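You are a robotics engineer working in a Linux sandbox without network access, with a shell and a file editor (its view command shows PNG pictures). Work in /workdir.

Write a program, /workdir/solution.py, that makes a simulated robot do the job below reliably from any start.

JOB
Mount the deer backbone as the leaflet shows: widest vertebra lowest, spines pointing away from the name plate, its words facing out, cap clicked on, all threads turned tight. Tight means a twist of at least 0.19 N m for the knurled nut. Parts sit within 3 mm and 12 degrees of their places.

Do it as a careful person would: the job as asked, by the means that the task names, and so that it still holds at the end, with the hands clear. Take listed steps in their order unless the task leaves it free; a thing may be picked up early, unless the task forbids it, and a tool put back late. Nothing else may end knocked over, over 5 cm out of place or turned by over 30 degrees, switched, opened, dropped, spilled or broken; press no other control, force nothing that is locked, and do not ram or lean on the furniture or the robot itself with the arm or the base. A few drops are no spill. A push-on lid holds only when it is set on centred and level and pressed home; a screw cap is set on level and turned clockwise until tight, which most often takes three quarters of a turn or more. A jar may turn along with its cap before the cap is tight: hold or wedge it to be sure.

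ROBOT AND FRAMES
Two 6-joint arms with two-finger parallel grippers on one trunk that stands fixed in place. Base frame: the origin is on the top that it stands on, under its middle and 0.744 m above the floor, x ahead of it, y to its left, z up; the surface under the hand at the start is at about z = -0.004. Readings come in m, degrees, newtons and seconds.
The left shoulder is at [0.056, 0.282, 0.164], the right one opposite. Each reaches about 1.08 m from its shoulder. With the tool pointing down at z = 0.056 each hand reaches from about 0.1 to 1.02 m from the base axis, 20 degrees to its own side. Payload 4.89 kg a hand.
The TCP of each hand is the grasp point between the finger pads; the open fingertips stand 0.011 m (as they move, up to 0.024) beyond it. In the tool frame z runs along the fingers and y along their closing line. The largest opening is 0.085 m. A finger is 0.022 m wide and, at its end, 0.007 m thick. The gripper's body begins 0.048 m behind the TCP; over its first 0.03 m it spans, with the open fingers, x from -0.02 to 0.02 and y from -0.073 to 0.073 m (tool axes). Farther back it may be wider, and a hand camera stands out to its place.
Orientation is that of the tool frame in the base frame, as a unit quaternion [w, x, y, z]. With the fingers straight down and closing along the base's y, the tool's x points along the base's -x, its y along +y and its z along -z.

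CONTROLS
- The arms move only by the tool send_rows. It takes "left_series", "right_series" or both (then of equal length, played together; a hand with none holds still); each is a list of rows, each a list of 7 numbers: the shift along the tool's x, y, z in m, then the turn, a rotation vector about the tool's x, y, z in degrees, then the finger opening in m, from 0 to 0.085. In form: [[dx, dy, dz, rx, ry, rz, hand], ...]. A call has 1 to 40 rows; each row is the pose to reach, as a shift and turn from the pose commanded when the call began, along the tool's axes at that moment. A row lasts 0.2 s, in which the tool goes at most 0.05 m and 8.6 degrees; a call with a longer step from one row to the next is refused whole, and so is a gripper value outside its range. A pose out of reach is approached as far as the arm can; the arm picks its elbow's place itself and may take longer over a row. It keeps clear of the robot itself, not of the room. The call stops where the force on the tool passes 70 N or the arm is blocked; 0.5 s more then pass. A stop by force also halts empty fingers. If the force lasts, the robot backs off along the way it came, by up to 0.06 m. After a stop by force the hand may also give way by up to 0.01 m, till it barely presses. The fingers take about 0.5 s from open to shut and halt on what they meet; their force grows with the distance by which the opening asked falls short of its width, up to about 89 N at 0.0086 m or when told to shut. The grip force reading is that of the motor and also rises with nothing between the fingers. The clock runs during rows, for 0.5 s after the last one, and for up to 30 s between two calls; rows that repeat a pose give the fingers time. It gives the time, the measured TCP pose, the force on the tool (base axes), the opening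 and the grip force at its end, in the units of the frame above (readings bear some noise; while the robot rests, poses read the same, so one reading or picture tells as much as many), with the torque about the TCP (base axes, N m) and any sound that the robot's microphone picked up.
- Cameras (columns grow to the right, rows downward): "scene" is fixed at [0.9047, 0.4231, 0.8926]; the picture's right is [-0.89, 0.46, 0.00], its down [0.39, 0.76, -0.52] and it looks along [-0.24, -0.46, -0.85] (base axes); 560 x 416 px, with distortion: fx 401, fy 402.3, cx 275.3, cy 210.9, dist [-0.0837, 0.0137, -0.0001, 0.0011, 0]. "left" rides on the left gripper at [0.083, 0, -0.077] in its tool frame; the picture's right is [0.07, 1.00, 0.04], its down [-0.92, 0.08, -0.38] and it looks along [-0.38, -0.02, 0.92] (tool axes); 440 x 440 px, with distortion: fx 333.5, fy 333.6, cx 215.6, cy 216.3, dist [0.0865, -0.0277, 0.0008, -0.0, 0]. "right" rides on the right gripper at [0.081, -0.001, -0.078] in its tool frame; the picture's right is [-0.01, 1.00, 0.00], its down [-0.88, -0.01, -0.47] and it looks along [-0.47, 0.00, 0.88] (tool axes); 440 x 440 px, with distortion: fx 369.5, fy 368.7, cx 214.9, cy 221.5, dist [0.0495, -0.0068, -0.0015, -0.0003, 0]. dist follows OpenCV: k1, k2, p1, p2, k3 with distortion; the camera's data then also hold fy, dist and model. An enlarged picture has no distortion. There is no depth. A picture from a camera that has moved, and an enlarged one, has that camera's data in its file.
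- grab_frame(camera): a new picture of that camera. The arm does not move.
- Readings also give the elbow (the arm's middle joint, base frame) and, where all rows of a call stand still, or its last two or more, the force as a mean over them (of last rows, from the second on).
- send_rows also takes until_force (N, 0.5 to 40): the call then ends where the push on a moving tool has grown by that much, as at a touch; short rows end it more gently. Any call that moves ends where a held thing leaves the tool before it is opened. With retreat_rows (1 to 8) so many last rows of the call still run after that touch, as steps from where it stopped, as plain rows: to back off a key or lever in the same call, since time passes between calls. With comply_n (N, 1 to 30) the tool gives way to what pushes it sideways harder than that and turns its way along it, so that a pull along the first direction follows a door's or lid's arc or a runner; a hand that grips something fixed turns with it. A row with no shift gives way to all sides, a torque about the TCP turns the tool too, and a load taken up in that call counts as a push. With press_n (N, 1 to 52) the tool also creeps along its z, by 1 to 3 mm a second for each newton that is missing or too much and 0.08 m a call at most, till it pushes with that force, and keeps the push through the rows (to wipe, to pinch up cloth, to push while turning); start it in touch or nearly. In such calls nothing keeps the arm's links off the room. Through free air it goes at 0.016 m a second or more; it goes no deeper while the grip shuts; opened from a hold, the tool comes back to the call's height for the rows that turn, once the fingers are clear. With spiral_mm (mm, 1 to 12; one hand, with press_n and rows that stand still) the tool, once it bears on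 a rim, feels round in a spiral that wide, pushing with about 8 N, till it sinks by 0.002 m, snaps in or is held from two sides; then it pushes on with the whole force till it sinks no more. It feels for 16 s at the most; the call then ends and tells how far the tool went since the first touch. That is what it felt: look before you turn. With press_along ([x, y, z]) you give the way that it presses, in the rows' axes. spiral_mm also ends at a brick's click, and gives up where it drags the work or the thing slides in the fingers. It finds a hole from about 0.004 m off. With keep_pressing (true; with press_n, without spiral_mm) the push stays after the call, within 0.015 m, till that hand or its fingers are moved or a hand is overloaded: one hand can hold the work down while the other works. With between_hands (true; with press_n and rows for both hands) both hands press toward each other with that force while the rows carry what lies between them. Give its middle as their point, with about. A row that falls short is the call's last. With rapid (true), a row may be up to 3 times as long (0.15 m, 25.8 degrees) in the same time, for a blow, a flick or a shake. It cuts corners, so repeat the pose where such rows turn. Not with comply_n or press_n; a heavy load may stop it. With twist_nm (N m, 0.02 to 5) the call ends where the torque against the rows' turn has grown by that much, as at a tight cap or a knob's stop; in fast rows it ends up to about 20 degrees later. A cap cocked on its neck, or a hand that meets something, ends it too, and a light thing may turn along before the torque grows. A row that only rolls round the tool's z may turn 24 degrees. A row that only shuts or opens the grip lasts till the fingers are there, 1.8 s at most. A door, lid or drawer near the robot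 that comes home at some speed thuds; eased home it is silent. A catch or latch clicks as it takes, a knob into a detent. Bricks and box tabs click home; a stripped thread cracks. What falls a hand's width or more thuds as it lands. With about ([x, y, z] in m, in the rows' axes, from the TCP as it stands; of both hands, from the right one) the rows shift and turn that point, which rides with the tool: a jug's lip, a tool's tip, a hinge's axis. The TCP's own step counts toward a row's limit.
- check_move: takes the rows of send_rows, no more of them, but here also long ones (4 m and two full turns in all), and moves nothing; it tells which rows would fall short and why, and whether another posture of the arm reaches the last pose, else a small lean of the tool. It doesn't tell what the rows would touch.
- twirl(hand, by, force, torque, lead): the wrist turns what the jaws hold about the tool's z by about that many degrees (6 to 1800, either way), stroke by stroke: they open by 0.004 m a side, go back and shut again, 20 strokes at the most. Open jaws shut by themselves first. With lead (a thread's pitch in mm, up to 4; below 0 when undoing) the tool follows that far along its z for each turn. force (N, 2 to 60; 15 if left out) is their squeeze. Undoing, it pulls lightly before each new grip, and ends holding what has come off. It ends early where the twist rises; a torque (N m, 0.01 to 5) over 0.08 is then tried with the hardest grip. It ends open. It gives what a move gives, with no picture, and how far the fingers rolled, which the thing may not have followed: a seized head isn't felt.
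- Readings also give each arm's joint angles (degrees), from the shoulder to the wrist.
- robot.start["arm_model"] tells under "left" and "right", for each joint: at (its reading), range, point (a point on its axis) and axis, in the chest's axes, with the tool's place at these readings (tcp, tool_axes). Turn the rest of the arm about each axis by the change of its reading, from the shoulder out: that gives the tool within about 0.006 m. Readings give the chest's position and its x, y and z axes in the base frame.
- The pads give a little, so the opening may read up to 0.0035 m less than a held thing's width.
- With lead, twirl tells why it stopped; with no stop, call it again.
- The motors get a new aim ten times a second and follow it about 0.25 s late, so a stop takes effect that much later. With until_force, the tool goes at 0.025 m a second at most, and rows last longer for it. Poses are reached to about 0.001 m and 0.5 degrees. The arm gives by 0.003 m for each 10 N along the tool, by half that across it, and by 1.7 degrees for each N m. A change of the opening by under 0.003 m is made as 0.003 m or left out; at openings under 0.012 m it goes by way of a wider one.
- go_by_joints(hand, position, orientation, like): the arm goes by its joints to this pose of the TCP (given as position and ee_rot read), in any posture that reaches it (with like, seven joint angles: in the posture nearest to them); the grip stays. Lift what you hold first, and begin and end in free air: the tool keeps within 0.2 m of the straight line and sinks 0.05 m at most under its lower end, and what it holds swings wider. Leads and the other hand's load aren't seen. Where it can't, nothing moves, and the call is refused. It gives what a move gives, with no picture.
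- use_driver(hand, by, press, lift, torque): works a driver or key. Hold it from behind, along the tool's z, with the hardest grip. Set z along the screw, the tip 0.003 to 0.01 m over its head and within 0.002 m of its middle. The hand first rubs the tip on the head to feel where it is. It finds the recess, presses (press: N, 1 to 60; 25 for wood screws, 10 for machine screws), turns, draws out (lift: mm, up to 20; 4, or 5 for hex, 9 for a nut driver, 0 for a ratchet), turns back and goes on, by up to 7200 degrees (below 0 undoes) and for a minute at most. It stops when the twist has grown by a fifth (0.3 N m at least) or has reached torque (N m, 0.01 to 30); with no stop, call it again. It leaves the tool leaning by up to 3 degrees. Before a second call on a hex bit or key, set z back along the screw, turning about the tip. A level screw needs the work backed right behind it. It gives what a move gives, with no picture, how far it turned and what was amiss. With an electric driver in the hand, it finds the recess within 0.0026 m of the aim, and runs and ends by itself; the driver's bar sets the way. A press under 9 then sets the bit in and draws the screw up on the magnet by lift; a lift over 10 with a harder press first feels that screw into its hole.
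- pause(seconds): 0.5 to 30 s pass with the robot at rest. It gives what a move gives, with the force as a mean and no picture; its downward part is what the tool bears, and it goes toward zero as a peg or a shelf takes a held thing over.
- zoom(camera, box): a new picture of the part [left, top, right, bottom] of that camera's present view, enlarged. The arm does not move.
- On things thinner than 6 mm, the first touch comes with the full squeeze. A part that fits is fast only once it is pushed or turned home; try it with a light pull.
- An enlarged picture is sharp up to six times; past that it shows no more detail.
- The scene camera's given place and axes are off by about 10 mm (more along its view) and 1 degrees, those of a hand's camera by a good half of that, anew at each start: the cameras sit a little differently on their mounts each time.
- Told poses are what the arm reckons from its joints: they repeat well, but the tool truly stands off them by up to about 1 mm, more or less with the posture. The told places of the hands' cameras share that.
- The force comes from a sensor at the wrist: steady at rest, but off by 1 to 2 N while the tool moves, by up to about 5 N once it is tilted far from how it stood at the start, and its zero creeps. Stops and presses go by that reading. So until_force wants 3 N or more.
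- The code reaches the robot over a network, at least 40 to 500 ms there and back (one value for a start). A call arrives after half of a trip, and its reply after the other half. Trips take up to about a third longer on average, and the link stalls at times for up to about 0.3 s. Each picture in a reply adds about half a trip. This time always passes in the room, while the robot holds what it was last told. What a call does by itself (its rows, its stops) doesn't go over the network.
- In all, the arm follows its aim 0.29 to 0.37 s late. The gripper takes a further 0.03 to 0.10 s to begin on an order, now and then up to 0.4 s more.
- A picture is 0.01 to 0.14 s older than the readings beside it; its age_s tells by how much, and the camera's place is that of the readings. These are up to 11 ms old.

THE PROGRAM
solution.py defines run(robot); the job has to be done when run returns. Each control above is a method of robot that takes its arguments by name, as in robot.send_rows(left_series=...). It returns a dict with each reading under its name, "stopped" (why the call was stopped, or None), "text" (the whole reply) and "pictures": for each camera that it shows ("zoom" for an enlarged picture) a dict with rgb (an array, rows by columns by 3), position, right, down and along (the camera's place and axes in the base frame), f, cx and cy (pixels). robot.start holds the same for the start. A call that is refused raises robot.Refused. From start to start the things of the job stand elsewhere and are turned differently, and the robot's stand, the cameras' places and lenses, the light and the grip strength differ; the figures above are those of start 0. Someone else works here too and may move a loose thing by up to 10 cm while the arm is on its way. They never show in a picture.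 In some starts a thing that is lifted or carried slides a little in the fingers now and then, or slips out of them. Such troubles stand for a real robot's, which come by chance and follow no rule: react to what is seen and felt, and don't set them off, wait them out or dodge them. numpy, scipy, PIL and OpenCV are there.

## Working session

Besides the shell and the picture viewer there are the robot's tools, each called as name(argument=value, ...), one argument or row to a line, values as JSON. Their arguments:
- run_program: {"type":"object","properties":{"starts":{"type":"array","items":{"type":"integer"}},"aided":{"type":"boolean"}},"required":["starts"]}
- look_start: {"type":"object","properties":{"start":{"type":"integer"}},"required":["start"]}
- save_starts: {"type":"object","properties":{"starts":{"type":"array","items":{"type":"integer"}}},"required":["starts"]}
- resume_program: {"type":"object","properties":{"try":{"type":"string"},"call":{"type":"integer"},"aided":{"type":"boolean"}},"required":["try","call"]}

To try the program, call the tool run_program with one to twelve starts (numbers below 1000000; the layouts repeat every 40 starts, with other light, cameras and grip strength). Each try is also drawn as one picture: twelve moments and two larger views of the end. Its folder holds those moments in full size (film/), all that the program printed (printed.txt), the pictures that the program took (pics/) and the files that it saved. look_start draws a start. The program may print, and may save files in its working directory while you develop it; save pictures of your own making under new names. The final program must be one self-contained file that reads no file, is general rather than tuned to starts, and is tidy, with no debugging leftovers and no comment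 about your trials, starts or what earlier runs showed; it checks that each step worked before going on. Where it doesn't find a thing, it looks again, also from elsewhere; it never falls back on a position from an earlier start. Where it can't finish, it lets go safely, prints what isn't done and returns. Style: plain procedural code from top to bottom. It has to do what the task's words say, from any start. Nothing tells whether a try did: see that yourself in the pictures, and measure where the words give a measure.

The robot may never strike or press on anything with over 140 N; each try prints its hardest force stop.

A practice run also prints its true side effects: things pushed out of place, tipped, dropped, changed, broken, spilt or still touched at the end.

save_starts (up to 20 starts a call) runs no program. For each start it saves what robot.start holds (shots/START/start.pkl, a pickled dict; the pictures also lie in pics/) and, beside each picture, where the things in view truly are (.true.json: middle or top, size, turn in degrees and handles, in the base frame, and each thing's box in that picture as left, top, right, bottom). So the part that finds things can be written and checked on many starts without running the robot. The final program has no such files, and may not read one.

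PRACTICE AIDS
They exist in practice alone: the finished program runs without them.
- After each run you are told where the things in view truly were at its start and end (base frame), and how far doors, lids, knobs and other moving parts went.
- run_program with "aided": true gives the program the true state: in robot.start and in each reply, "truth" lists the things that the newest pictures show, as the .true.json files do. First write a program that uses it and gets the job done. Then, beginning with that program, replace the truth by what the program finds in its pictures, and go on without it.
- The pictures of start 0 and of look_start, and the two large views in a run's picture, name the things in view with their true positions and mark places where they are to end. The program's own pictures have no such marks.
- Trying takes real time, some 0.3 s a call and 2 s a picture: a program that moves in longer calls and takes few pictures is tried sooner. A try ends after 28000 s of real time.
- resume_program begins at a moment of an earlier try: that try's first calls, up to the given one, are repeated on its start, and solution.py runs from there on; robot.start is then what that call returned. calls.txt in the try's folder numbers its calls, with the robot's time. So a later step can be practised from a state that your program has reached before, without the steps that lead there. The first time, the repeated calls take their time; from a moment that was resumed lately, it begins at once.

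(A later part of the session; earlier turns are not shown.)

run_program(
  starts=[241,284,328,371,414,459],
)

```text
start 241: the program ran to its end; ended at 1150 s after 700 calls; force stops 0; side effects: none; picture: runs/050_start241/film.png
truly, at the start (base frame, m): slate specimen stand middle [0.334, -0.078, 0.125], turned 73.0 degrees; loin vertebra middle [0.614, -0.31, 0.014], turned 79.0 degrees; cork disc middle [0.385, 0.223, 0.01], turned 144.0 degrees; loin vertebra middle [0.65, -0.108, 0.014], turned 11.0 degrees; cork disc middle [0.352, 0.276, 0.01], turned -67.0 degrees; loin vertebra middle [0.398, -0.226, 0.013], turned -149.0 degrees; cork disc middle [0.311, 0.327, 0.01], turned -39.0 degrees; loin vertebra middle [0.56, -0.153, 0.013], turned -75.0 degrees; cork disc middle [0.327, 0.182, 0.01], turned -41.0 degrees; loin vertebra middle [0.718, -0.236, 0.012], turned 21.0 degrees; cork disc middle [0.293, 0.237, 0.01], turned -52.0 degrees; loin vertebra middle [0.57, 0.025, 0.012], turned -74.0 degrees; name plate middle [0.439, 0.164, 0.015], turned -63.0 degrees; knurled nut middle [0.354, 0.374, -0.003], turned -15.0 degrees; acorn cap middle [0.256, 0.322, 0.007], turned -69.0 degrees; backbone project board middle [0.416, -0.022, -0.001], turned 124.0 degrees
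truly, at the end (base frame, m): slate specimen stand middle [0.334, -0.078, 0.125], turned 73.0 degrees; loin vertebra middle [0.321, -0.072, 0.045], turned 65.0 degrees; loin vertebra middle [0.321, -0.074, 0.08], turned 73.0 degrees; cork disc middle [0.334, -0.079, 0.163], turned -123.0 degrees; loin vertebra middle [0.32, -0.073, 0.114], turned 70.0 degrees; cork disc middle [0.334, -0.079, 0.194], turned -108.0 degrees; loin vertebra middle [0.32, -0.074, 0.147], turned 72.0 degrees; loin vertebra middle [0.319, -0.074, 0.179], turned 74.0 degrees; loin vertebra middle [0.318, -0.073, 0.209], turned 71.0 degrees; name plate middle [0.374, -0.091, 0.038], turned 73.0 degrees; knurled nut middle [0.334, -0.078, 0.228], turned 65.0 degrees; acorn cap middle [0.334, -0.078, 0.251], turned 155.0 degrees
Trouble: the vertebra 4 did not come along
The backbone is mounted.

start 284: the program ran to its end; ended at 1325 s after 690 calls; force stops 0; side effects: none; picture: runs/050_start284/film.png
truly, at the start (base frame, m): slate specimen stand middle [0.47, -0.07, 0.123], turned 103.0 degrees; loin vertebra middle [0.54, -0.424, 0.014], turned 50.0 degrees; cork disc middle [0.576, 0.169, 0.01], turned 93.0 degrees; loin vertebra middle [0.618, -0.178, 0.014], turned 132.0 degrees; cork disc middle [0.573, 0.235, 0.01], turned 113.0 degrees; loin vertebra middle [0.367, -0.181, 0.013], turned 27.0 degrees; cork disc middle [0.57, 0.294, 0.01], turned 93.0 degrees; loin vertebra middle [0.648, -0.408, 0.009], turned 71.0 degrees; cork disc middle [0.506, 0.165, 0.01], turned 97.0 degrees; loin vertebra middle [0.448, -0.311, 0.012], turned 7.0 degrees; cork disc middle [0.505, 0.226, 0.01], turned -68.0 degrees; loin vertebra middle [0.613, 0.012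, 0.012], turned 27.0 degrees; name plate middle [0.58, 0.073, 0.016], turned -87.0 degrees; knurled nut middle [0.431, 0.13, 0.006], turned -163.0 degrees; acorn cap middle [0.511, 0.336, 0.007], turned -80.0 degrees; backbone project board middle [0.48, -0.052, 0.0], turned 93.0 degrees
truly, at the end (base frame, m): slate specimen stand middle [0.471, -0.07, 0.123], turned 104.0 degrees; loin vertebra middle [0.458, -0.074, 0.045], turned 104.0 degrees; cork disc middle [0.471, -0.07, 0.096], turned 80.0 degrees; loin vertebra middle [0.458, -0.074, 0.079], turned 105.0 degrees; cork disc middle [0.471, -0.07, 0.16], turned 76.0 degrees; loin vertebra middle [0.457, -0.073, 0.112], turned 103.0 degrees; cork disc middle [0.471, -0.07, 0.191], turned 44.0 degrees; loin vertebra middle [0.456, -0.073, 0.144], turned 102.0 degrees; cork disc middle [0.471, -0.071, 0.062], turned 82.0 degrees; loin vertebra middle [0.456, -0.074, 0.175], turned 105.0 degrees; cork disc middle [0.471, -0.071, 0.128], turned -105.0 degrees; loin vertebra middle [0.455, -0.074, 0.206], turned 104.0 degrees; name plate middle [0.511, -0.06, 0.037], turned 104.0 degrees; knurled nut middle [0.471, -0.07, 0.224], turned -19.0 degrees; acorn cap middle [0.471, -0.07, 0.247], turned 147.0 degrees
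The backbone is mounted.

start 328: the program ran to its end; ended at 1335 s after 723 calls; force stops 0; side effects: none; picture: runs/050_start328/film.png
truly, at the start (base frame, m): slate specimen stand middle [0.279, 0.072, 0.124], turned 60.0 degrees; loin vertebra middle [0.586, -0.303, 0.019], turned -47.0 degrees; cork disc middle [0.442, 0.172, 0.015], turned 101.0 degrees; loin vertebra middle [0.656, -0.122, 0.019], turned 17.0 degrees; cork disc middle [0.41, 0.224, 0.015], turned -59.0 degrees; loin vertebra middle [0.541, -0.141, 0.018], turned 10.0 degrees; cork disc middle [0.378, 0.276, 0.015], turned -26.0 degrees; loin vertebra middle [0.73, -0.306, 0.018], turned 130.0 degrees; cork disc middle [0.384, 0.139, 0.015], turned -45.0 degrees; loin vertebra middle [0.405, -0.143, 0.017], turned -34.0 degrees; cork disc middle [0.349, 0.188, 0.015], turned -59.0 degrees; loin vertebra middle [0.45, -0.26, 0.017], turned -78.0 degrees; name plate middle [0.476, 0.075, 0.02], turned -48.0 degrees; knurled nut middle [0.418, 0.322, 0.003], turned -97.0 degrees; acorn cap middle [0.24, 0.212, 0.012], turned 68.0 degrees; backbone project board middle [0.467, -0.056, 0.005], turned 123.0 degrees
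truly, at the end (base frame, m): slate specimen stand middle [0.279, 0.072, 0.124], turned 60.0 degrees; loin vertebra middle [0.268, 0.079, 0.049], turned 59.0 degrees; loin vertebra middle [0.268, 0.079, 0.081], turned 61.0 degrees; loin vertebra middle [0.267, 0.079, 0.113], turned 60.0 degrees; loin vertebra middle [0.267, 0.08, 0.144], turned 61.0 degrees; loin vertebra middle [0.266, 0.08, 0.174], turned 60.0 degrees; loin vertebra middle [0.266, 0.08, 0.203], turned 59.0 degrees; name plate middle [0.314, 0.052, 0.041], turned 59.0 degrees; knurled nut middle [0.279, 0.072, 0.221], turned -19.0 degrees; acorn cap middle [0.279, 0.072, 0.242], turned 176.0 degrees; backbone leaflet middle [0.227, -0.278, 0.13], turned 116.0 degrees
The backbone is mounted.

start 371: the program ran to its end; ended at 1077 s after 657 calls; force stops 0; side effects: none; picture: runs/050_start371/film.png
truly, at the start (base frame, m): slate specimen stand middle [0.548, -0.047, 0.123], turned 94.0 degrees; loin vertebra middle [0.521, -0.468, 0.014], turned 22.0 degrees; cork disc middle [0.653, 0.13, 0.014], turned -95.0 degrees; loin vertebra middle [0.435, -0.228, 0.018], turned 22.0 degrees; cork disc middle [0.654, 0.192, 0.014], turned -69.0 degrees; loin vertebra middle [0.536, -0.245, 0.017], turned -118.0 degrees; cork disc middle [0.657, 0.253, 0.014], turned -85.0 degrees; loin vertebra middle [0.642, -0.301, 0.017], turned 140.0 degrees; cork disc middle [0.589, 0.13, 0.014], turned -102.0 degrees; loin vertebra middle [0.476, -0.347, 0.016], turned -112.0 degrees; cork disc middle [0.595, 0.194, 0.014], turned 90.0 degrees; loin vertebra middle [0.676, -0.091, 0.016], turned -28.0 degrees; name plate middle [0.672, 0.05, 0.019], turned -84.0 degrees;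 knurled nut middle [0.516, 0.051, 0.011], turned 71.0 degrees; acorn cap middle [0.552, 0.306, 0.011], turned 136.0 degrees; backbone project board middle [0.546, -0.075, 0.004], turned 88.0 degrees
truly, at the end (base frame, m): slate specimen stand middle [0.548, -0.047, 0.123], turned 95.0 degrees; loin vertebra middle [0.535, -0.049, 0.048], turned 94.0 degrees; cork disc middle [0.548, -0.048, 0.097], turned -101.0 degrees; loin vertebra middle [0.534, -0.048, 0.081], turned 94.0 degrees; cork disc middle [0.548, -0.047, 0.159], turned -106.0 degrees; loin vertebra middle [0.533, -0.048, 0.113], turned 95.0 degrees; cork disc middle [0.547, -0.048, 0.189], turned -112.0 degrees; loin vertebra middle [0.534, -0.049, 0.144], turned 96.0 degrees; cork disc middle [0.548, -0.047, 0.065], turned -117.0 degrees; loin vertebra middle [0.533, -0.048, 0.174], turned 94.0 degrees; cork disc middle [0.548, -0.047, 0.129], turned 75.0 degrees; loin vertebra middle [0.532, -0.048, 0.204], turned 93.0 degrees; name plate middle [0.588, -0.044, 0.041], turned 95.0 degrees; knurled nut middle [0.548, -0.047, 0.222], turned -21.0 degrees; acorn cap middle [0.548, -0.047, 0.243], turned 152.0 degrees
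The backbone is mounted.

start 414: the program ran to its end; ended at 1009 s after 626 calls; force stops 0; side effects: none; picture: runs/050_start414/film.png
truly, at the start (base frame, m): slate specimen stand middle [0.263, -0.025, 0.121], turned -75.0 degrees; loin vertebra middle [0.628, -0.128, 0.014], turned -170.0 degrees; cork disc middle [0.355, 0.202, 0.01], turned 114.0 degrees; loin vertebra middle [0.63, -0.272, 0.013], turned -59.0 degrees; cork disc middle [0.312, 0.249, 0.01], turned -64.0 degrees; loin vertebra middle [0.719, -0.167, 0.013], turned 37.0 degrees; cork disc middle [0.272, 0.297, 0.01], turned 135.0 degrees; loin vertebra middle [0.438, -0.205, 0.012], turned -82.0 degrees; cork disc middle [0.301, 0.157, 0.01], turned -67.0 degrees; loin vertebra middle [0.49, -0.325, 0.012], turned -75.0 degrees; cork disc middle [0.264, 0.206, 0.01], turned 116.0 degrees; loin vertebra middle [0.519, -0.021, 0.011], turned -77.0 degrees; name plate middle [0.421, 0.156, 0.015], turned -34.0 degrees; knurled nut middle [0.4, 0.016, 0.006], turned 113.0 degrees; acorn cap middle [0.217, 0.169, 0.006], turned -158.0 degrees; backbone leaflet middle [0.147, -0.23, 0.123], turned 130.0 degrees
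truly, at the end (base frame, m): slate specimen stand middle [0.263, -0.025, 0.121], turned -76.0 degrees; loin vertebra middle [0.276, -0.022, 0.044], turned -76.0 degrees; cork disc middle [0.264, -0.025, 0.127], turned 71.0 degrees; loin vertebra middle [0.277, -0.021, 0.078], turned -74.0 degrees; cork disc middle [0.263, -0.025, 0.158], turned -108.0 degrees; loin vertebra middle [0.278, -0.021, 0.111], turned -75.0 degrees; cork disc middle [0.264, -0.026, 0.189], turned 122.0 degrees; loin vertebra middle [0.278, -0.021, 0.143], turned -73.0 degrees; cork disc middle [0.264, -0.025, 0.061], turned -87.0 degrees; loin vertebra middle [0.279, -0.022, 0.174], turned -76.0 degrees; cork disc middle [0.264, -0.025, 0.095], turned 70.0 degrees; loin vertebra middle [0.279, -0.021, 0.203], turned -76.0 degrees; name plate middle [0.224, -0.035, 0.036], turned -76.0 degrees; knurled nut middle [0.263, -0.025, 0.222], turned 80.0 degrees; acorn cap middle [0.263, -0.025, 0.244], turned 143.0 degrees; backbone leaflet middle [0.151, -0.228, 0.123], turned 130.0 degrees
The backbone is mounted.

start 459: the program ran to its end; ended at 1459 s after 729 calls; force stops 0; side effects: none; picture: runs/050_start459/film.png
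truly, at the start (base frame, m): slate specimen stand middle [0.511, -0.084, 0.124], turned 82.0 degrees; loin vertebra middle [0.54, -0.488, 0.015], turned 95.0 degrees; cork disc middle [0.584, 0.13, 0.011], turned 96.0 degrees; loin vertebra middle [0.656, -0.225, 0.014], turned 137.0 degrees; cork disc middle [0.577, 0.193, 0.011], turned 96.0 degrees; loin vertebra middle [0.502, -0.275, 0.014], turned 97.0 degrees; cork disc middle [0.571, 0.251, 0.011], turned 89.0 degrees; loin vertebra middle [0.642, -0.409, 0.014], turned -39.0 degrees; cork disc middle [0.516, 0.123, 0.011], turned 96.0 degrees; loin vertebra middle [0.388, -0.038, 0.013], turned -76.0 degrees; cork disc middle [0.51, 0.186, 0.011], turned 96.0 degrees; loin vertebra middle [0.602, -0.107, 0.013], turned 103.0 degrees; name plate middle [0.611, 0.053, 0.016], turned -70.0 degrees; knurled nut middle [0.4, -0.258, 0.007], turned -6.0 degrees; acorn cap middle [0.511, 0.291, 0.008], turned -152.0 degrees; backbone project board middle [0.5, -0.097, 0.0], turned 96.0 degrees
truly, at the end (base frame, m): slate specimen stand middle [0.513, -0.084, 0.124], turned 83.0 degrees; loin vertebra middle [0.5, -0.082, 0.046], turned 82.0 degrees; cork disc middle [0.513, -0.084, 0.097], turned 79.0 degrees; loin vertebra middle [0.499, -0.082, 0.08], turned 83.0 degrees; cork disc middle [0.513, -0.084, 0.162], turned 69.0 degrees; loin vertebra middle [0.498, -0.082, 0.114], turned 84.0 degrees; cork disc middle [0.513, -0.085, 0.193], turned 60.0 degrees; loin vertebra middle [0.498, -0.082, 0.146], turned 83.0 degrees; cork disc middle [0.513, -0.084, 0.063], turned 62.0 degrees; loin vertebra middle [0.497, -0.082, 0.177], turned 82.0 degrees; cork disc middle [0.513, -0.085, 0.13], turned 52.0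 degrees; loin vertebra middle [0.497, -0.082, 0.208], turned 82.0 degrees; name plate middle [0.554, -0.09, 0.038], turned 83.0 degrees; knurled nut middle [0.513, -0.084, 0.227], turned 113.0 degrees; acorn cap middle [0.513, -0.084, 0.249], turned 179.0 degrees
The backbone is mounted.
```

```bash
cd /workdir && cat src/*.py | cmp - solution.py && echo same && ls runs | tail -8 && cat runs/050_start241/printed.txt; ps aux | grep -c "python"
```

```text
same
049_start57
049_start97
050_start241
050_start284
050_start328
050_start371
050_start414
050_start459
Trouble: the vertebra 4 did not come along
The backbone is mounted.
2
```

View /workdir/runs/050_start241/film.png

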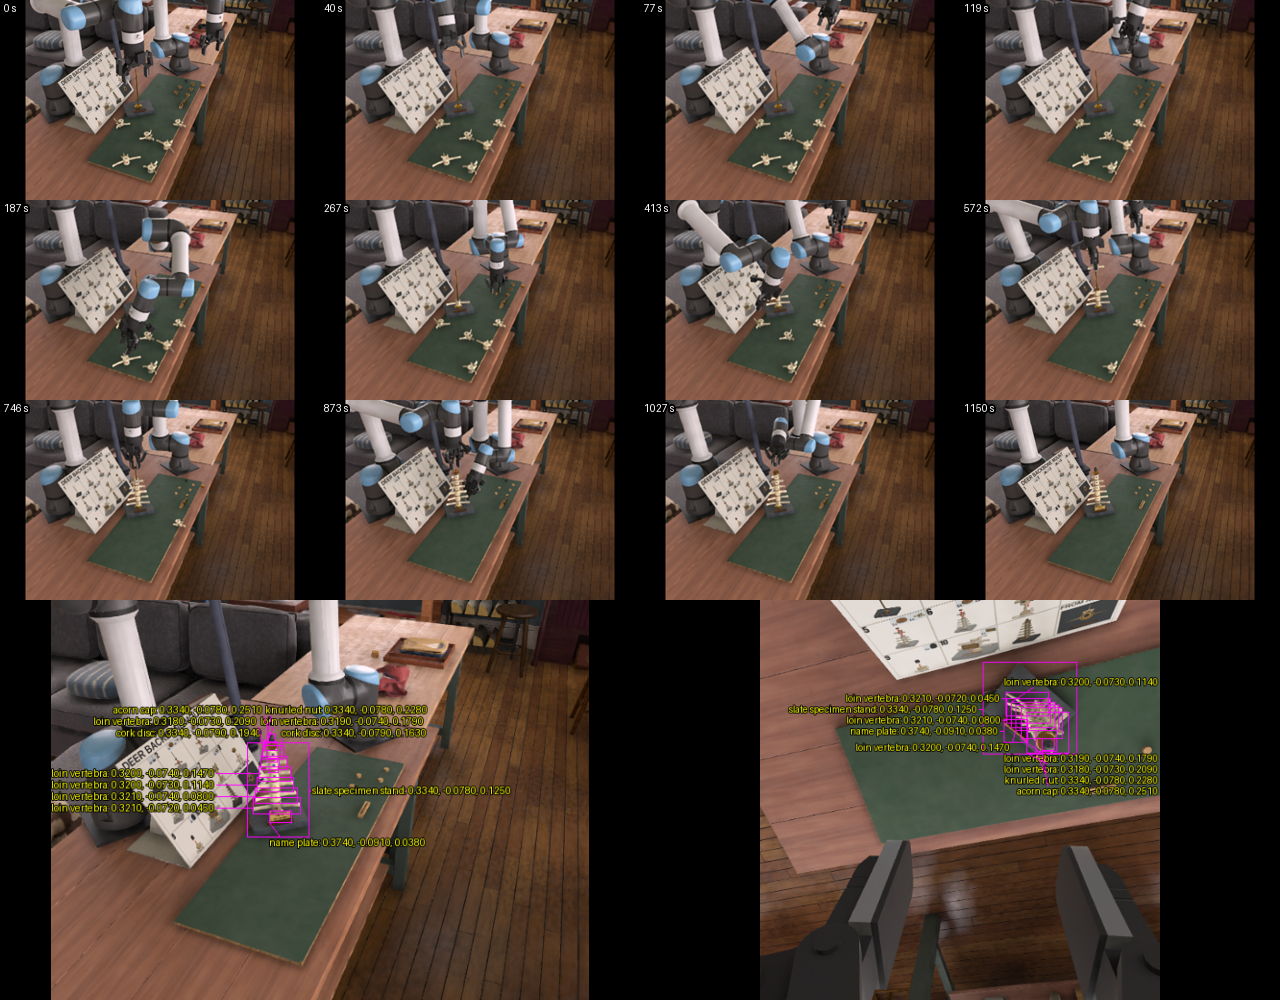

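run_program(
  starts=[505,547,592,636,662,709],
)

```text
start 505: the program ran to its end; ended at 1125 s after 727 calls; force stops 0; side effects: none; picture: runs/051_start505/film.png
truly, at the start (base frame, m): slate specimen stand middle [0.421, -0.026, 0.13], turned 134.0 degrees; loin vertebra middle [0.618, -0.118, 0.02], turned -129.0 degrees; cork disc middle [0.389, 0.209, 0.016], turned 96.0 degrees; loin vertebra middle [0.605, -0.336, 0.019], turned -123.0 degrees; cork disc middle [0.35, 0.264, 0.016], turned 149.0 degrees; loin vertebra middle [0.714, -0.28, 0.019], turned 26.0 degrees; cork disc middle [0.314, 0.316, 0.016], turned 111.0 degrees; loin vertebra middle [0.495, -0.13, 0.018], turned -145.0 degrees; cork disc middle [0.326, 0.175, 0.016], turned -75.0 degrees; loin vertebra middle [0.434, -0.266, 0.018], turned -116.0 degrees; cork disc middle [0.295, 0.228, 0.016], turned 125.0 degrees; loin vertebra middle [0.293, -0.086, 0.018], turned 117.0 degrees; name plate middle [0.429, 0.118, 0.021], turned -70.0 degrees; knurled nut middle [0.268, 0.081, 0.012], turned -102.0 degrees; acorn cap middle [0.295, 0.344, 0.012], turned -129.0 degrees; backbone project board middle [0.417, -0.032, 0.005], turned 123.0 degrees
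truly, at the end (base frame, m): slate specimen stand middle [0.422, -0.027, 0.13], turned 134.0 degrees; loin vertebra middle [0.412, -0.037, 0.051], turned 134.0 degrees; cork disc middle [0.422, -0.027, 0.103], turned 75.0 degrees; loin vertebra middle [0.411, -0.037, 0.086], turned 134.0 degrees; cork disc middle [0.422, -0.026, 0.168], turned 111.0 degrees; loin vertebra middle [0.411, -0.037, 0.119], turned 133.0 degrees; cork disc middle [0.422, -0.027, 0.199], turned 82.0 degrees; loin vertebra middle [0.411, -0.038, 0.152], turned 134.0 degrees; cork disc middle [0.421, -0.027, 0.069], turned -95.0 degrees; loin vertebra middle [0.411, -0.038, 0.184], turned 136.0 degrees; cork disc middle [0.422, -0.026, 0.136], turned 105.0 degrees; loin vertebra middle [0.411, -0.039, 0.214], turned 141.0 degrees; name plate middle [0.452, 0.003, 0.043], turned 134.0 degrees; knurled nut middle [0.422, -0.027, 0.233], turned -70.0 degrees; acorn cap middle [0.422, -0.027, 0.256], turned 155.0 degrees; backbone leaflet middle [0.197, -0.225, 0.129], turned 124.0 degrees
Trouble: stopped in row 5 (left hand): the held thing left the tool; the commanded pose is now the measured one
The backbone is mounted.

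start 547: the program ran to its end; ended at 1396 s after 831 calls; force stops 0; side effects: none; picture: runs/051_start547/film.png
truly, at the start (base frame, m): slate specimen stand middle [0.267, 0.037, 0.135], turned 145.0 degrees; loin vertebra middle [0.616, -0.26, 0.022], turned 25.0 degrees; cork disc middle [0.343, 0.171, 0.018], turned -13.0 degrees; loin vertebra middle [0.525, 0.034, 0.021], turned 61.0 degrees; cork disc middle [0.29, 0.215, 0.018], turned 140.0 degrees; loin vertebra middle [0.573, -0.147, 0.021], turned 13.0 degrees; cork disc middle [0.248, 0.26, 0.018], turned 131.0 degrees; loin vertebra middle [0.733, -0.16, 0.02], turned -38.0 degrees; cork disc middle [0.294, 0.12, 0.018], turned -64.0 degrees; loin vertebra middle [0.423, -0.215, 0.02], turned -4.0 degrees; cork disc middle [0.246, 0.165, 0.018], turned -37.0 degrees; loin vertebra middle [0.335, -0.174, 0.019], turned 138.0 degrees; name plate middle [0.413, 0.102, 0.024], turned -43.0 degrees; knurled nut middle [0.431, -0.102, 0.014], turned -35.0 degrees; acorn cap middle [0.144, 0.122, 0.014], turned -12.0 degrees; backbone project board middle [0.43, -0.064, 0.007], turned 137.0 degrees
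truly, at the end (base frame, m): slate specimen stand middle [0.269, 0.036, 0.135], turned 144.0 degrees; loin vertebra middle [0.261, 0.025, 0.054], turned 141.0 degrees; cork disc middle [0.27, 0.035, 0.141], turned -37.0 degrees; loin vertebra middle [0.261, 0.023, 0.089], turned 145.0 degrees; cork disc middle [0.27, 0.036, 0.174], turned 102.0 degrees; loin vertebra middle [0.261, 0.023, 0.124], turned 145.0 degrees; cork disc middle [0.269, 0.036, 0.206], turned 123.0 degrees; loin vertebra middle [0.26, 0.023, 0.157], turned 144.0 degrees; loin vertebra middle [0.26, 0.023, 0.19], turned 143.0 degrees; loin vertebra middle [0.26, 0.022, 0.221], turned 144.0 degrees; name plate middle [0.294, 0.071, 0.046], turned 144.0 degrees; knurled nut middle [0.269, 0.036, 0.241], turned 56.0 degrees; acorn cap middle [0.269, 0.036, 0.264], turned 154.0 degrees; backbone leaflet middle [0.166, -0.249, 0.131], turned 132.0 degrees; backbone project board middle [0.43, -0.064, 0.007], turned 137.0 degrees
Trouble: the vertebra 1 is not where it was
Trouble: the cap is not seen in its place
Trouble: there is no room for the fingers round the cap
The backbone is mounted.

start 592: the program ran to its end; ended at 1276 s after 751 calls; force stops 0; side effects: none; picture: runs/051_start592/film.png
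truly, at the start (base frame, m): slate specimen stand middle [0.388, -0.015, 0.123], turned -56.0 degrees; loin vertebra middle [0.574, -0.072, 0.016], turned -9.0 degrees; cork disc middle [0.408, 0.219, 0.012], turned -47.0 degrees; loin vertebra middle [0.552, -0.318, 0.015], turned -35.0 degrees; cork disc middle [0.378, 0.27, 0.012], turned 142.0 degrees; loin vertebra middle [0.498, -0.162, 0.015], turned 21.0 degrees; cork disc middle [0.344, 0.323, 0.012], turned 135.0 degrees; loin vertebra middle [0.714, -0.199, 0.01], turned 121.0 degrees; cork disc middle [0.35, 0.186, 0.012], turned 127.0 degrees; loin vertebra middle [0.619, -0.258, 0.014], turned 6.0 degrees; cork disc middle [0.316, 0.236, 0.012], turned -31.0 degrees; loin vertebra middle [0.577, 0.073, 0.006], turned -25.0 degrees; name plate middle [0.468, 0.139, 0.016], turned -56.0 degrees; knurled nut middle [0.527, 0.024, 0.008], turned -90.0 degrees; backbone project board middle [0.43, -0.019, 0.001], turned 122.0 degrees; backbone leaflet middle [0.216, -0.211, 0.125], turned 126.0 degrees
truly, at the end (base frame, m): slate specimen stand middle [0.39, -0.015, 0.123], turned -56.0 degrees; loin vertebra middle [0.402, -0.007, 0.046], turned -56.0 degrees; cork disc middle [0.39, -0.015, 0.096], turned -66.0 degrees; loin vertebra middle [0.402, -0.007, 0.079], turned -56.0 degrees; cork disc middle [0.39, -0.015, 0.159], turned 97.0 degrees; loin vertebra middle [0.402, -0.007, 0.112], turned -57.0 degrees; cork disc middle [0.391, -0.015, 0.19], turned 90.0 degrees; loin vertebra middle [0.402, -0.006, 0.144], turned -56.0 degrees; loin vertebra middle [0.403, -0.007, 0.174], turned -57.0 degrees; cork disc middle [0.39, -0.015, 0.128], turned -54.0 degrees; loin vertebra middle [0.404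, -0.006, 0.204], turned -57.0 degrees; name plate middle [0.357, -0.038, 0.038], turned -56.0 degrees; knurled nut middle [0.39, -0.015, 0.223], turned 139.0 degrees; acorn cap middle [0.39, -0.015, 0.244], turned 143.0 degrees
The backbone is mounted.

start 636: the program ran to its end; ended at 1140 s after 740 calls; force stops 0; side effects: none; picture: runs/051_start636/film.png
truly, at the start (base frame, m): slate specimen stand middle [0.256, 0.068, 0.127], turned -140.0 degrees; loin vertebra middle [0.689, -0.159, 0.016], turned -140.0 degrees; cork disc middle [0.372, 0.19, 0.012], turned 114.0 degrees; loin vertebra middle [0.683, -0.338, 0.015], turned -56.0 degrees; cork disc middle [0.333, 0.244, 0.012], turned -27.0 degrees; loin vertebra middle [0.572, -0.109, 0.015], turned -66.0 degrees; cork disc middle [0.29, 0.286, 0.012], turned -40.0 degrees; loin vertebra middle [0.447, -0.186, 0.014], turned 105.0 degrees; cork disc middle [0.319, 0.149, 0.012], turned 136.0 degrees; loin vertebra middle [0.777, -0.213, 0.014], turned -147.0 degrees; cork disc middle [0.283, 0.193, 0.012], turned 112.0 degrees; loin vertebra middle [0.455, -0.041, 0.013], turned 172.0 degrees; name plate middle [0.443, 0.126, 0.017], turned 130.0 degrees; knurled nut middle [0.42, 0.069, 0.008], turned -120.0 degrees; acorn cap middle [0.205, 0.241, 0.008], turned 18.0 degrees; backbone leaflet middle [0.248, -0.29, 0.125], turned 125.0 degrees
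truly, at the end (base frame, m): slate specimen stand middle [0.258, 0.07, 0.127], turned -140.0 degrees; loin vertebra middle [0.267, 0.059, 0.047], turned -141.0 degrees; cork disc middle [0.257, 0.07, 0.132], turned 96.0 degrees; loin vertebra middle [0.267, 0.059, 0.082], turned -141.0 degrees; cork disc middle [0.257, 0.07, 0.165], turned -58.0 degrees; loin vertebra middle [0.268, 0.058, 0.116], turned -138.0 degrees; loin vertebra middle [0.267, 0.058, 0.149], turned -142.0 degrees; cork disc middle [0.258, 0.069, 0.065], turned 47.0 degrees; loin vertebra middle [0.268, 0.058, 0.181], turned -140.0 degrees; loin vertebra middle [0.269, 0.057, 0.211], turned -139.0 degrees; name plate middle [0.231, 0.102, 0.039], turned -140.0 degrees; knurled nut middle [0.258, 0.07, 0.231], turned -167.0 degrees; acorn cap middle [0.258, 0.07, 0.253], turned -119.0 degrees
The backbone is mounted.

start 662: the program ran to its end; ended at 1140 s after 728 calls; force stops 0; side effects: none; picture: runs/051_start662/film.png
truly, at the start (base frame, m): slate specimen stand middle [0.414, -0.214, 0.134], turned -72.0 degrees; loin vertebra middle [0.486, -0.443, 0.021], turned 16.0 degrees; cork disc middle [0.609, 0.118, 0.017], turned 128.0 degrees; loin vertebra middle [0.666, -0.11, 0.021], turned -14.0 degrees; cork disc middle [0.605, 0.181, 0.017], turned 126.0 degrees; loin vertebra middle [0.53, -0.357, 0.02], turned -170.0 degrees; cork disc middle [0.594, 0.244, 0.017], turned -69.0 degrees; loin vertebra middle [0.672, -0.521, 0.02], turned -95.0 degrees; cork disc middle [0.537, 0.11, 0.017], turned 96.0 degrees; loin vertebra middle [0.557, -0.107, 0.019], turned -12.0 degrees; cork disc middle [0.531, 0.173, 0.017], turned 80.0 degrees; loin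 vertebra middle [0.683, 0.005, 0.011], turned -18.0 degrees; name plate middle [0.591, 0.022, 0.022], turned -100.0 degrees; knurled nut middle [0.43, 0.087, 0.013], turned -153.0 degrees; acorn cap middle [0.497, 0.295, 0.014], turned -168.0 degrees; backbone project board middle [0.523, -0.12, 0.006], turned 96.0 degrees
truly, at the end (base frame, m): slate specimen stand middle [0.415, -0.214, 0.134], turned -72.0 degrees; loin vertebra middle [0.429, -0.209, 0.053], turned -72.0 degrees; cork disc middle [0.415, -0.214, 0.106], turned 101.0 degrees; loin vertebra middle [0.429, -0.209, 0.088], turned -72.0 degrees; cork disc middle [0.414, -0.214, 0.173], turned 94.0 degrees; loin vertebra middle [0.429, -0.21, 0.123], turned -74.0 degrees; cork disc middle [0.415, -0.214, 0.204], turned -133.0 degrees; loin vertebra middle [0.43, -0.209, 0.156], turned -71.0 degrees; cork disc middle [0.415, -0.213, 0.071], turned 64.0 degrees; loin vertebra middle [0.43, -0.21, 0.188], turned -74.0 degrees; cork disc middle [0.414, -0.214, 0.14], turned 56.0 degrees; loin vertebra middle [0.431, -0.209, 0.22], turned -73.0 degrees; name plate middle [0.374, -0.227, 0.045], turned -73.0 degrees; knurled nut middle [0.415, -0.214, 0.239], turned 119.0 degrees; acorn cap middle [0.415, -0.214, 0.262], turned 129.0 degrees
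Trouble: the vertebra 1 has moved
Trouble: the vertebra 1 is not where it was
The backbone is mounted.

start 709: the program ran to its end; ended at 1125 s after 746 calls; force stops 0; side effects: none; picture: runs/051_start709/film.png
truly, at the start (base frame, m): slate specimen stand middle [0.433, -0.038, 0.122], turned -169.0 degrees; loin vertebra middle [0.508, -0.453, 0.018], turned -56.0 degrees; cork disc middle [0.611, 0.116, 0.014], turned 93.0 degrees; loin vertebra middle [0.654, -0.266, 0.017], turned -156.0 degrees; cork disc middle [0.605, 0.173, 0.014], turned -93.0 degrees; loin vertebra middle [0.46, -0.246, 0.017], turned 127.0 degrees; cork disc middle [0.601, 0.236, 0.014], turned -89.0 degrees; loin vertebra middle [0.534, -0.378, 0.016], turned 16.0 degrees; cork disc middle [0.548, 0.116, 0.014], turned -114.0 degrees; loin vertebra middle [0.642, -0.408, 0.016], turned -155.0 degrees; cork disc middle [0.541, 0.174, 0.014], turned -98.0 degrees; loin vertebra middle [0.458, -0.353, 0.015], turned 137.0 degrees; name plate middle [0.6, 0.014, 0.019], turned -100.0 degrees; knurled nut middle [0.443, 0.149, 0.01], turned -127.0 degrees; acorn cap middle [0.556, 0.314, 0.002], turned 107.0 degrees; backbone project board middle [0.521, -0.098, 0.004], turned 93.0 degrees
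truly, at the end (base frame, m): slate specimen stand middle [0.435, -0.038, 0.122], turned -169.0 degrees; loin vertebra middle [0.438, -0.051, 0.047], turned -168.0 degrees; cork disc middle [0.436, -0.038, 0.096], turned 65.0 degrees; loin vertebra middle [0.437, -0.051, 0.08], turned -170.0 degrees; cork disc middle [0.435, -0.038, 0.158], turned -122.0 degrees; loin vertebra middle [0.438, -0.052, 0.112], turned -168.0 degrees; cork disc middle [0.436, -0.038, 0.188], turned -130.0 degrees; loin vertebra middle [0.438, -0.052, 0.143], turned -169.0 degrees; cork disc middle [0.435, -0.037, 0.064], turned -132.0 degrees; loin vertebra middle [0.438, -0.052, 0.173], turned -169.0 degrees; cork disc middle [0.436, -0.038, 0.128], turned -126.0 degrees; loin vertebra middle [0.438, -0.053, 0.202], turned -168.0 degrees; name plate middle [0.428, 0.001, 0.04], turned -169.0 degrees; knurled nut middle [0.435, -0.038, 0.22], turned 85.0 degrees; acorn cap middle [0.435, -0.038, 0.241], turned -28.0 degrees; backbone leaflet middle [0.19, -0.081, 0.128], turned 92.0 degrees
Trouble: stopped in row 4 (right hand): the held thing left the tool; the commanded pose is now the measured one
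The backbone is mounted.
```

```bash
cd /workdir && cat src/*.py | cmp - solution.py && echo same; ls runs/051_start547; ls runs/051_start547/pics | wc -l; ls runs/051_start547/film; sed -n '640,790p' runs/051_start547/calls.txt | cut -c1-170
```

```text
same
calls.txt
film
film.png
pics
printed.txt
solution.py
460
00_0s.png
01_52s.png
02_92s.png
03_155s.png
04_221s.png
05_345s.png
06_485s.png
07_703s.png
08_823s.png
09_1018s.png
10_1193s.png
11_1396s.png
640 1066.7 s send_rows
641 1066.9 s zoom
642 1067.2 s zoom
643 1068.8 s send_rows
644 1070.0 s send_rows
645 1071.1 s send_rows
646 1072.1 s send_rows
647 1073.2 s send_rows
648 1074.2 s send_rows
649 1075.2 s send_rows
650 1078.2 s send_rows
651 1080.0 s send_rows
652 1081.2 s send_rows
653 1082.5 s send_rows
654 1082.6 s zoom
655 1083.7 s check_move
656 1085.4 s send_rows
657 1085.5 s check_move
658 1090.2 s send_rows
659 1090.3 s zoom
660 1091.3 s check_move
661 1096.4 s send_rows
662 1096.5 s zoom
663 1097.5 s check_move
664 1099.6 s send_rows
665 1099.7 s zoom
666 1100.9 s check_move
667 1102.7 s send_rows
668 1102.8 s check_move
669 1105.5 s send_rows
670 1105.7 s zoom
671 1105.9 s zoom
672 1108.2 s zoom
673 1111.5 s check_move
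674 1114.1 s send_rows
675 1114.3 s check_move
676 1119.1 s send_rows
677 1119.3 s zoom
678 1130.9 s check_move
679 1134.3 s send_rows
680 1134.6 s check_move
681 1138.0 s send_rows
682 1138.2 s zoom
683 1144.1 s check_move
684 1146.3 s send_rows
685 1146.5 s zoom
686 1148.3 s send_rows
687 1150.7 s send_rows
688 1152.3 s send_rows
689 1152.5 s zoom
690 1153.8 s send_rows
691 1155.7 s send_rows
692 1156.2 s check_move
693 1158.3 s send_rows
694 1158.4 s zoom
695 1161.2 s send_rows
696 1164.2 s send_rows
697 1165.4 s send_rows
698 1166.8 s send_rows
699 1167.9 s check_move
700 1169.5 s send_rows
701 1169.7 s check_move
702 1171.9 s send_rows
703 1172.1 s zoom
704 1173.3 s check_move
705 1176.7 s send_rows
706 1176.8 s zoom
707 1178.0 s send_rows
708 1179.5 s send_rows
709 1182.2 s check_move
710 1184.4 s send_rows
711 1184.5 s zoom
712 1184.8 s zoom
713 1187.1 s zoom
714 1189.3 s zoom
715 1192.9 s check_move
716 1195.4 s send_rows
717 1195.5 s check_move
718 1199.5 s send_rows
719 1199.7 s zoom
720 1201.3 s check_move
721 1204.0 s send_rows
722 1204.2 s zoom
723 1205.9 s send_rows
724 1208.4 s send_rows
725 1210.0 s send_rows
726 1210.2 s zoom
727 1211.5 s send_rows
728 1213.4 s send_rows
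729 1214.2 s check_move
730 1219.2 s send_rows
731 1219.4 s check_move
732 1226.0 s send_rows
733 1228.2 s send_rows
734 1228.4 s zoom
735 1228.7 s zoom
736 1229.9 s send_rows
737 1231.1 s send_rows
738 1232.1 s send_rows
739 1233.2 s send_rows
740 1234.2 s send_rows
741 1235.2 s send_rows
742 1236.2 s send_rows
743 1239.3 s send_rows
744 1241.1 s send_rows
745 1242.3 s send_rows
746 1243.6 s send_rows
747 1243.7 s zoom
748 1244.4 s check_move
749 1248.8 s send_rows
750 1249.0 s zoom
751 1249.3 s zoom
752 1249.9 s zoom
753 1252.2 s send_rows
754 1256.2 s send_rows
755 1258.8 s send_rows
756 1259.8 s send_rows
757 1260.8 s send_rows
758 1261.9 s send_rows
759 1262.9 s send_rows
760 1264.0 s send_rows
761 1265.0 s send_rows
762 1266.0 s send_rows
763 1269.8 s send_rows
764 1270.0 s zoom
765 1276.7 s check_move
766 1279.5 s send_rows
767 1279.7 s check_move
768 1285.3 s send_rows
769 1285.5 s zoom
770 1291.4 s check_move
771 1297.4 s send_rows
772 1298.8 s send_rows
773 1299.0 s zoom
774 1300.8 s send_rows
775 1303.2 s send_rows
776 1304.8 s send_rows
777 1305.0 s zoom
778 1307.2 s send_rows
779 1309.0 s send_rows
780 1309.8 s check_move
781 1316.4 s send_rows
782 1318.5 s send_rows
783 1318.7 s zoom
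784 1321.5 s send_rows
785 1324.5 s send_rows
786 1325.7 s send_rows
787 1327.1 s send_rows
788 1328.6 s check_move
789 1331.0 s send_rows
790 1331.2 s check_move
```

View /workdir/runs/051_start547/film.png

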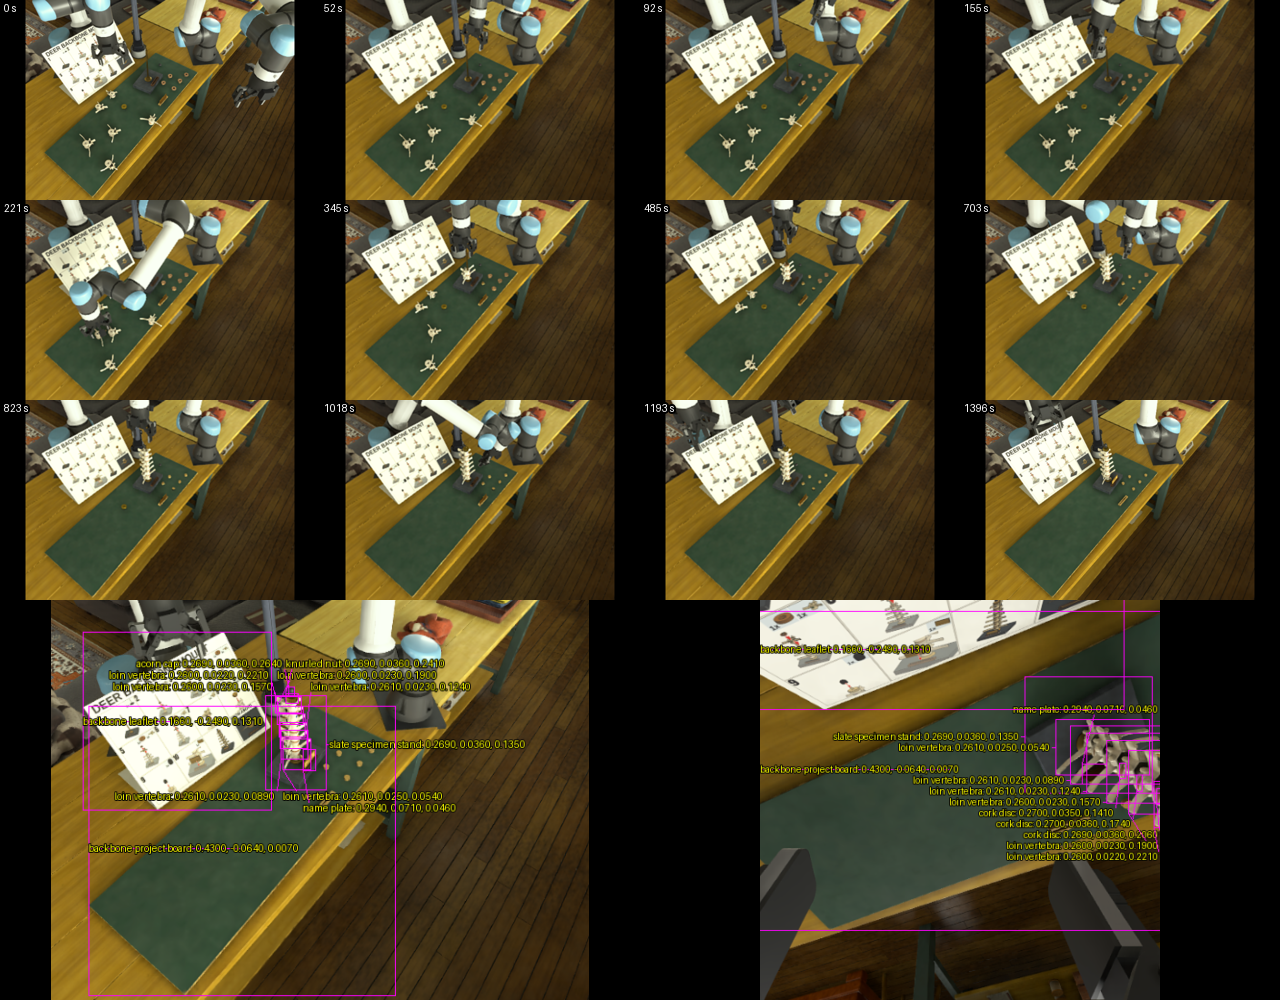

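```bash
cd /workdir && cat > tmp/v547.py <<'P'
import sys, glob, cv2, numpy as np
d=sys.argv[1]; lo,hi=int(sys.argv[2]),int(sys.argv[3])
calls=[l.split() for l in open(d+'/calls.txt') if l[0].isdigit()]
shots=[int(c[0]) for c in calls if c[-1] in('zoom','grab_frame')]
pics=sorted(p for p in glob.glob(d+'/pics/*.png') if not p.split('/')[-1].startswith('000'))
print(len(shots),len(pics),pics[:2],pics[-2:])
pairs=list(zip(shots[::-1],pics[::-1]))[::-1]
ims=[]
for n,p in pairs:
    if lo<=n<=hi:
        im=cv2.resize(cv2.imread(p),(320,320)); cv2.putText(im,str(n),(4,20),0,0.7,(0,255,255),2); ims.append(im)
while len(ims)%5: ims.append(np.zeros_like(ims[0]))
cv2.imwrite('tmp/m.png',np.vstack([np.hstack(ims[i:i+5]) for i in range(0,len(ims),5)]))
P
python tmp/v547.py runs/051_start547 622 690; sed -n '612,640p' runs/051_start547/calls.txt
```

```text
227 227 ['runs/051_start547/pics/002_zoom.png', 'runs/051_start547/pics/005_zoom.png'] ['runs/051_start547/pics/881_zoom.png', 'runs/051_start547/pics/888_zoom.png']
612 1024.8 s send_rows
613 1024.9 s check_move
614 1028.7 s send_rows
615 1028.9 s zoom
616 1029.2 s zoom
617 1030.6 s send_rows
618 1031.8 s send_rows
619 1032.8 s send_rows
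620 1033.9 s send_rows
621 1034.9 s send_rows
622 1035.9 s send_rows
623 1038.6 s send_rows
624 1039.6 s send_rows
625 1041.9 s send_rows
626 1043.0 s send_rows
627 1045.5 s send_rows
628 1046.5 s send_rows
629 1049.1 s send_rows
630 1050.1 s send_rows
631 1052.7 s send_rows
632 1053.7 s send_rows
633 1056.0 s send_rows
634 1057.1 s send_rows
635 1059.7 s send_rows
636 1060.7 s send_rows
637 1063.0 s send_rows
638 1065.0 s send_rows
639 1065.5 s check_move
640 1066.7 s send_rows
```

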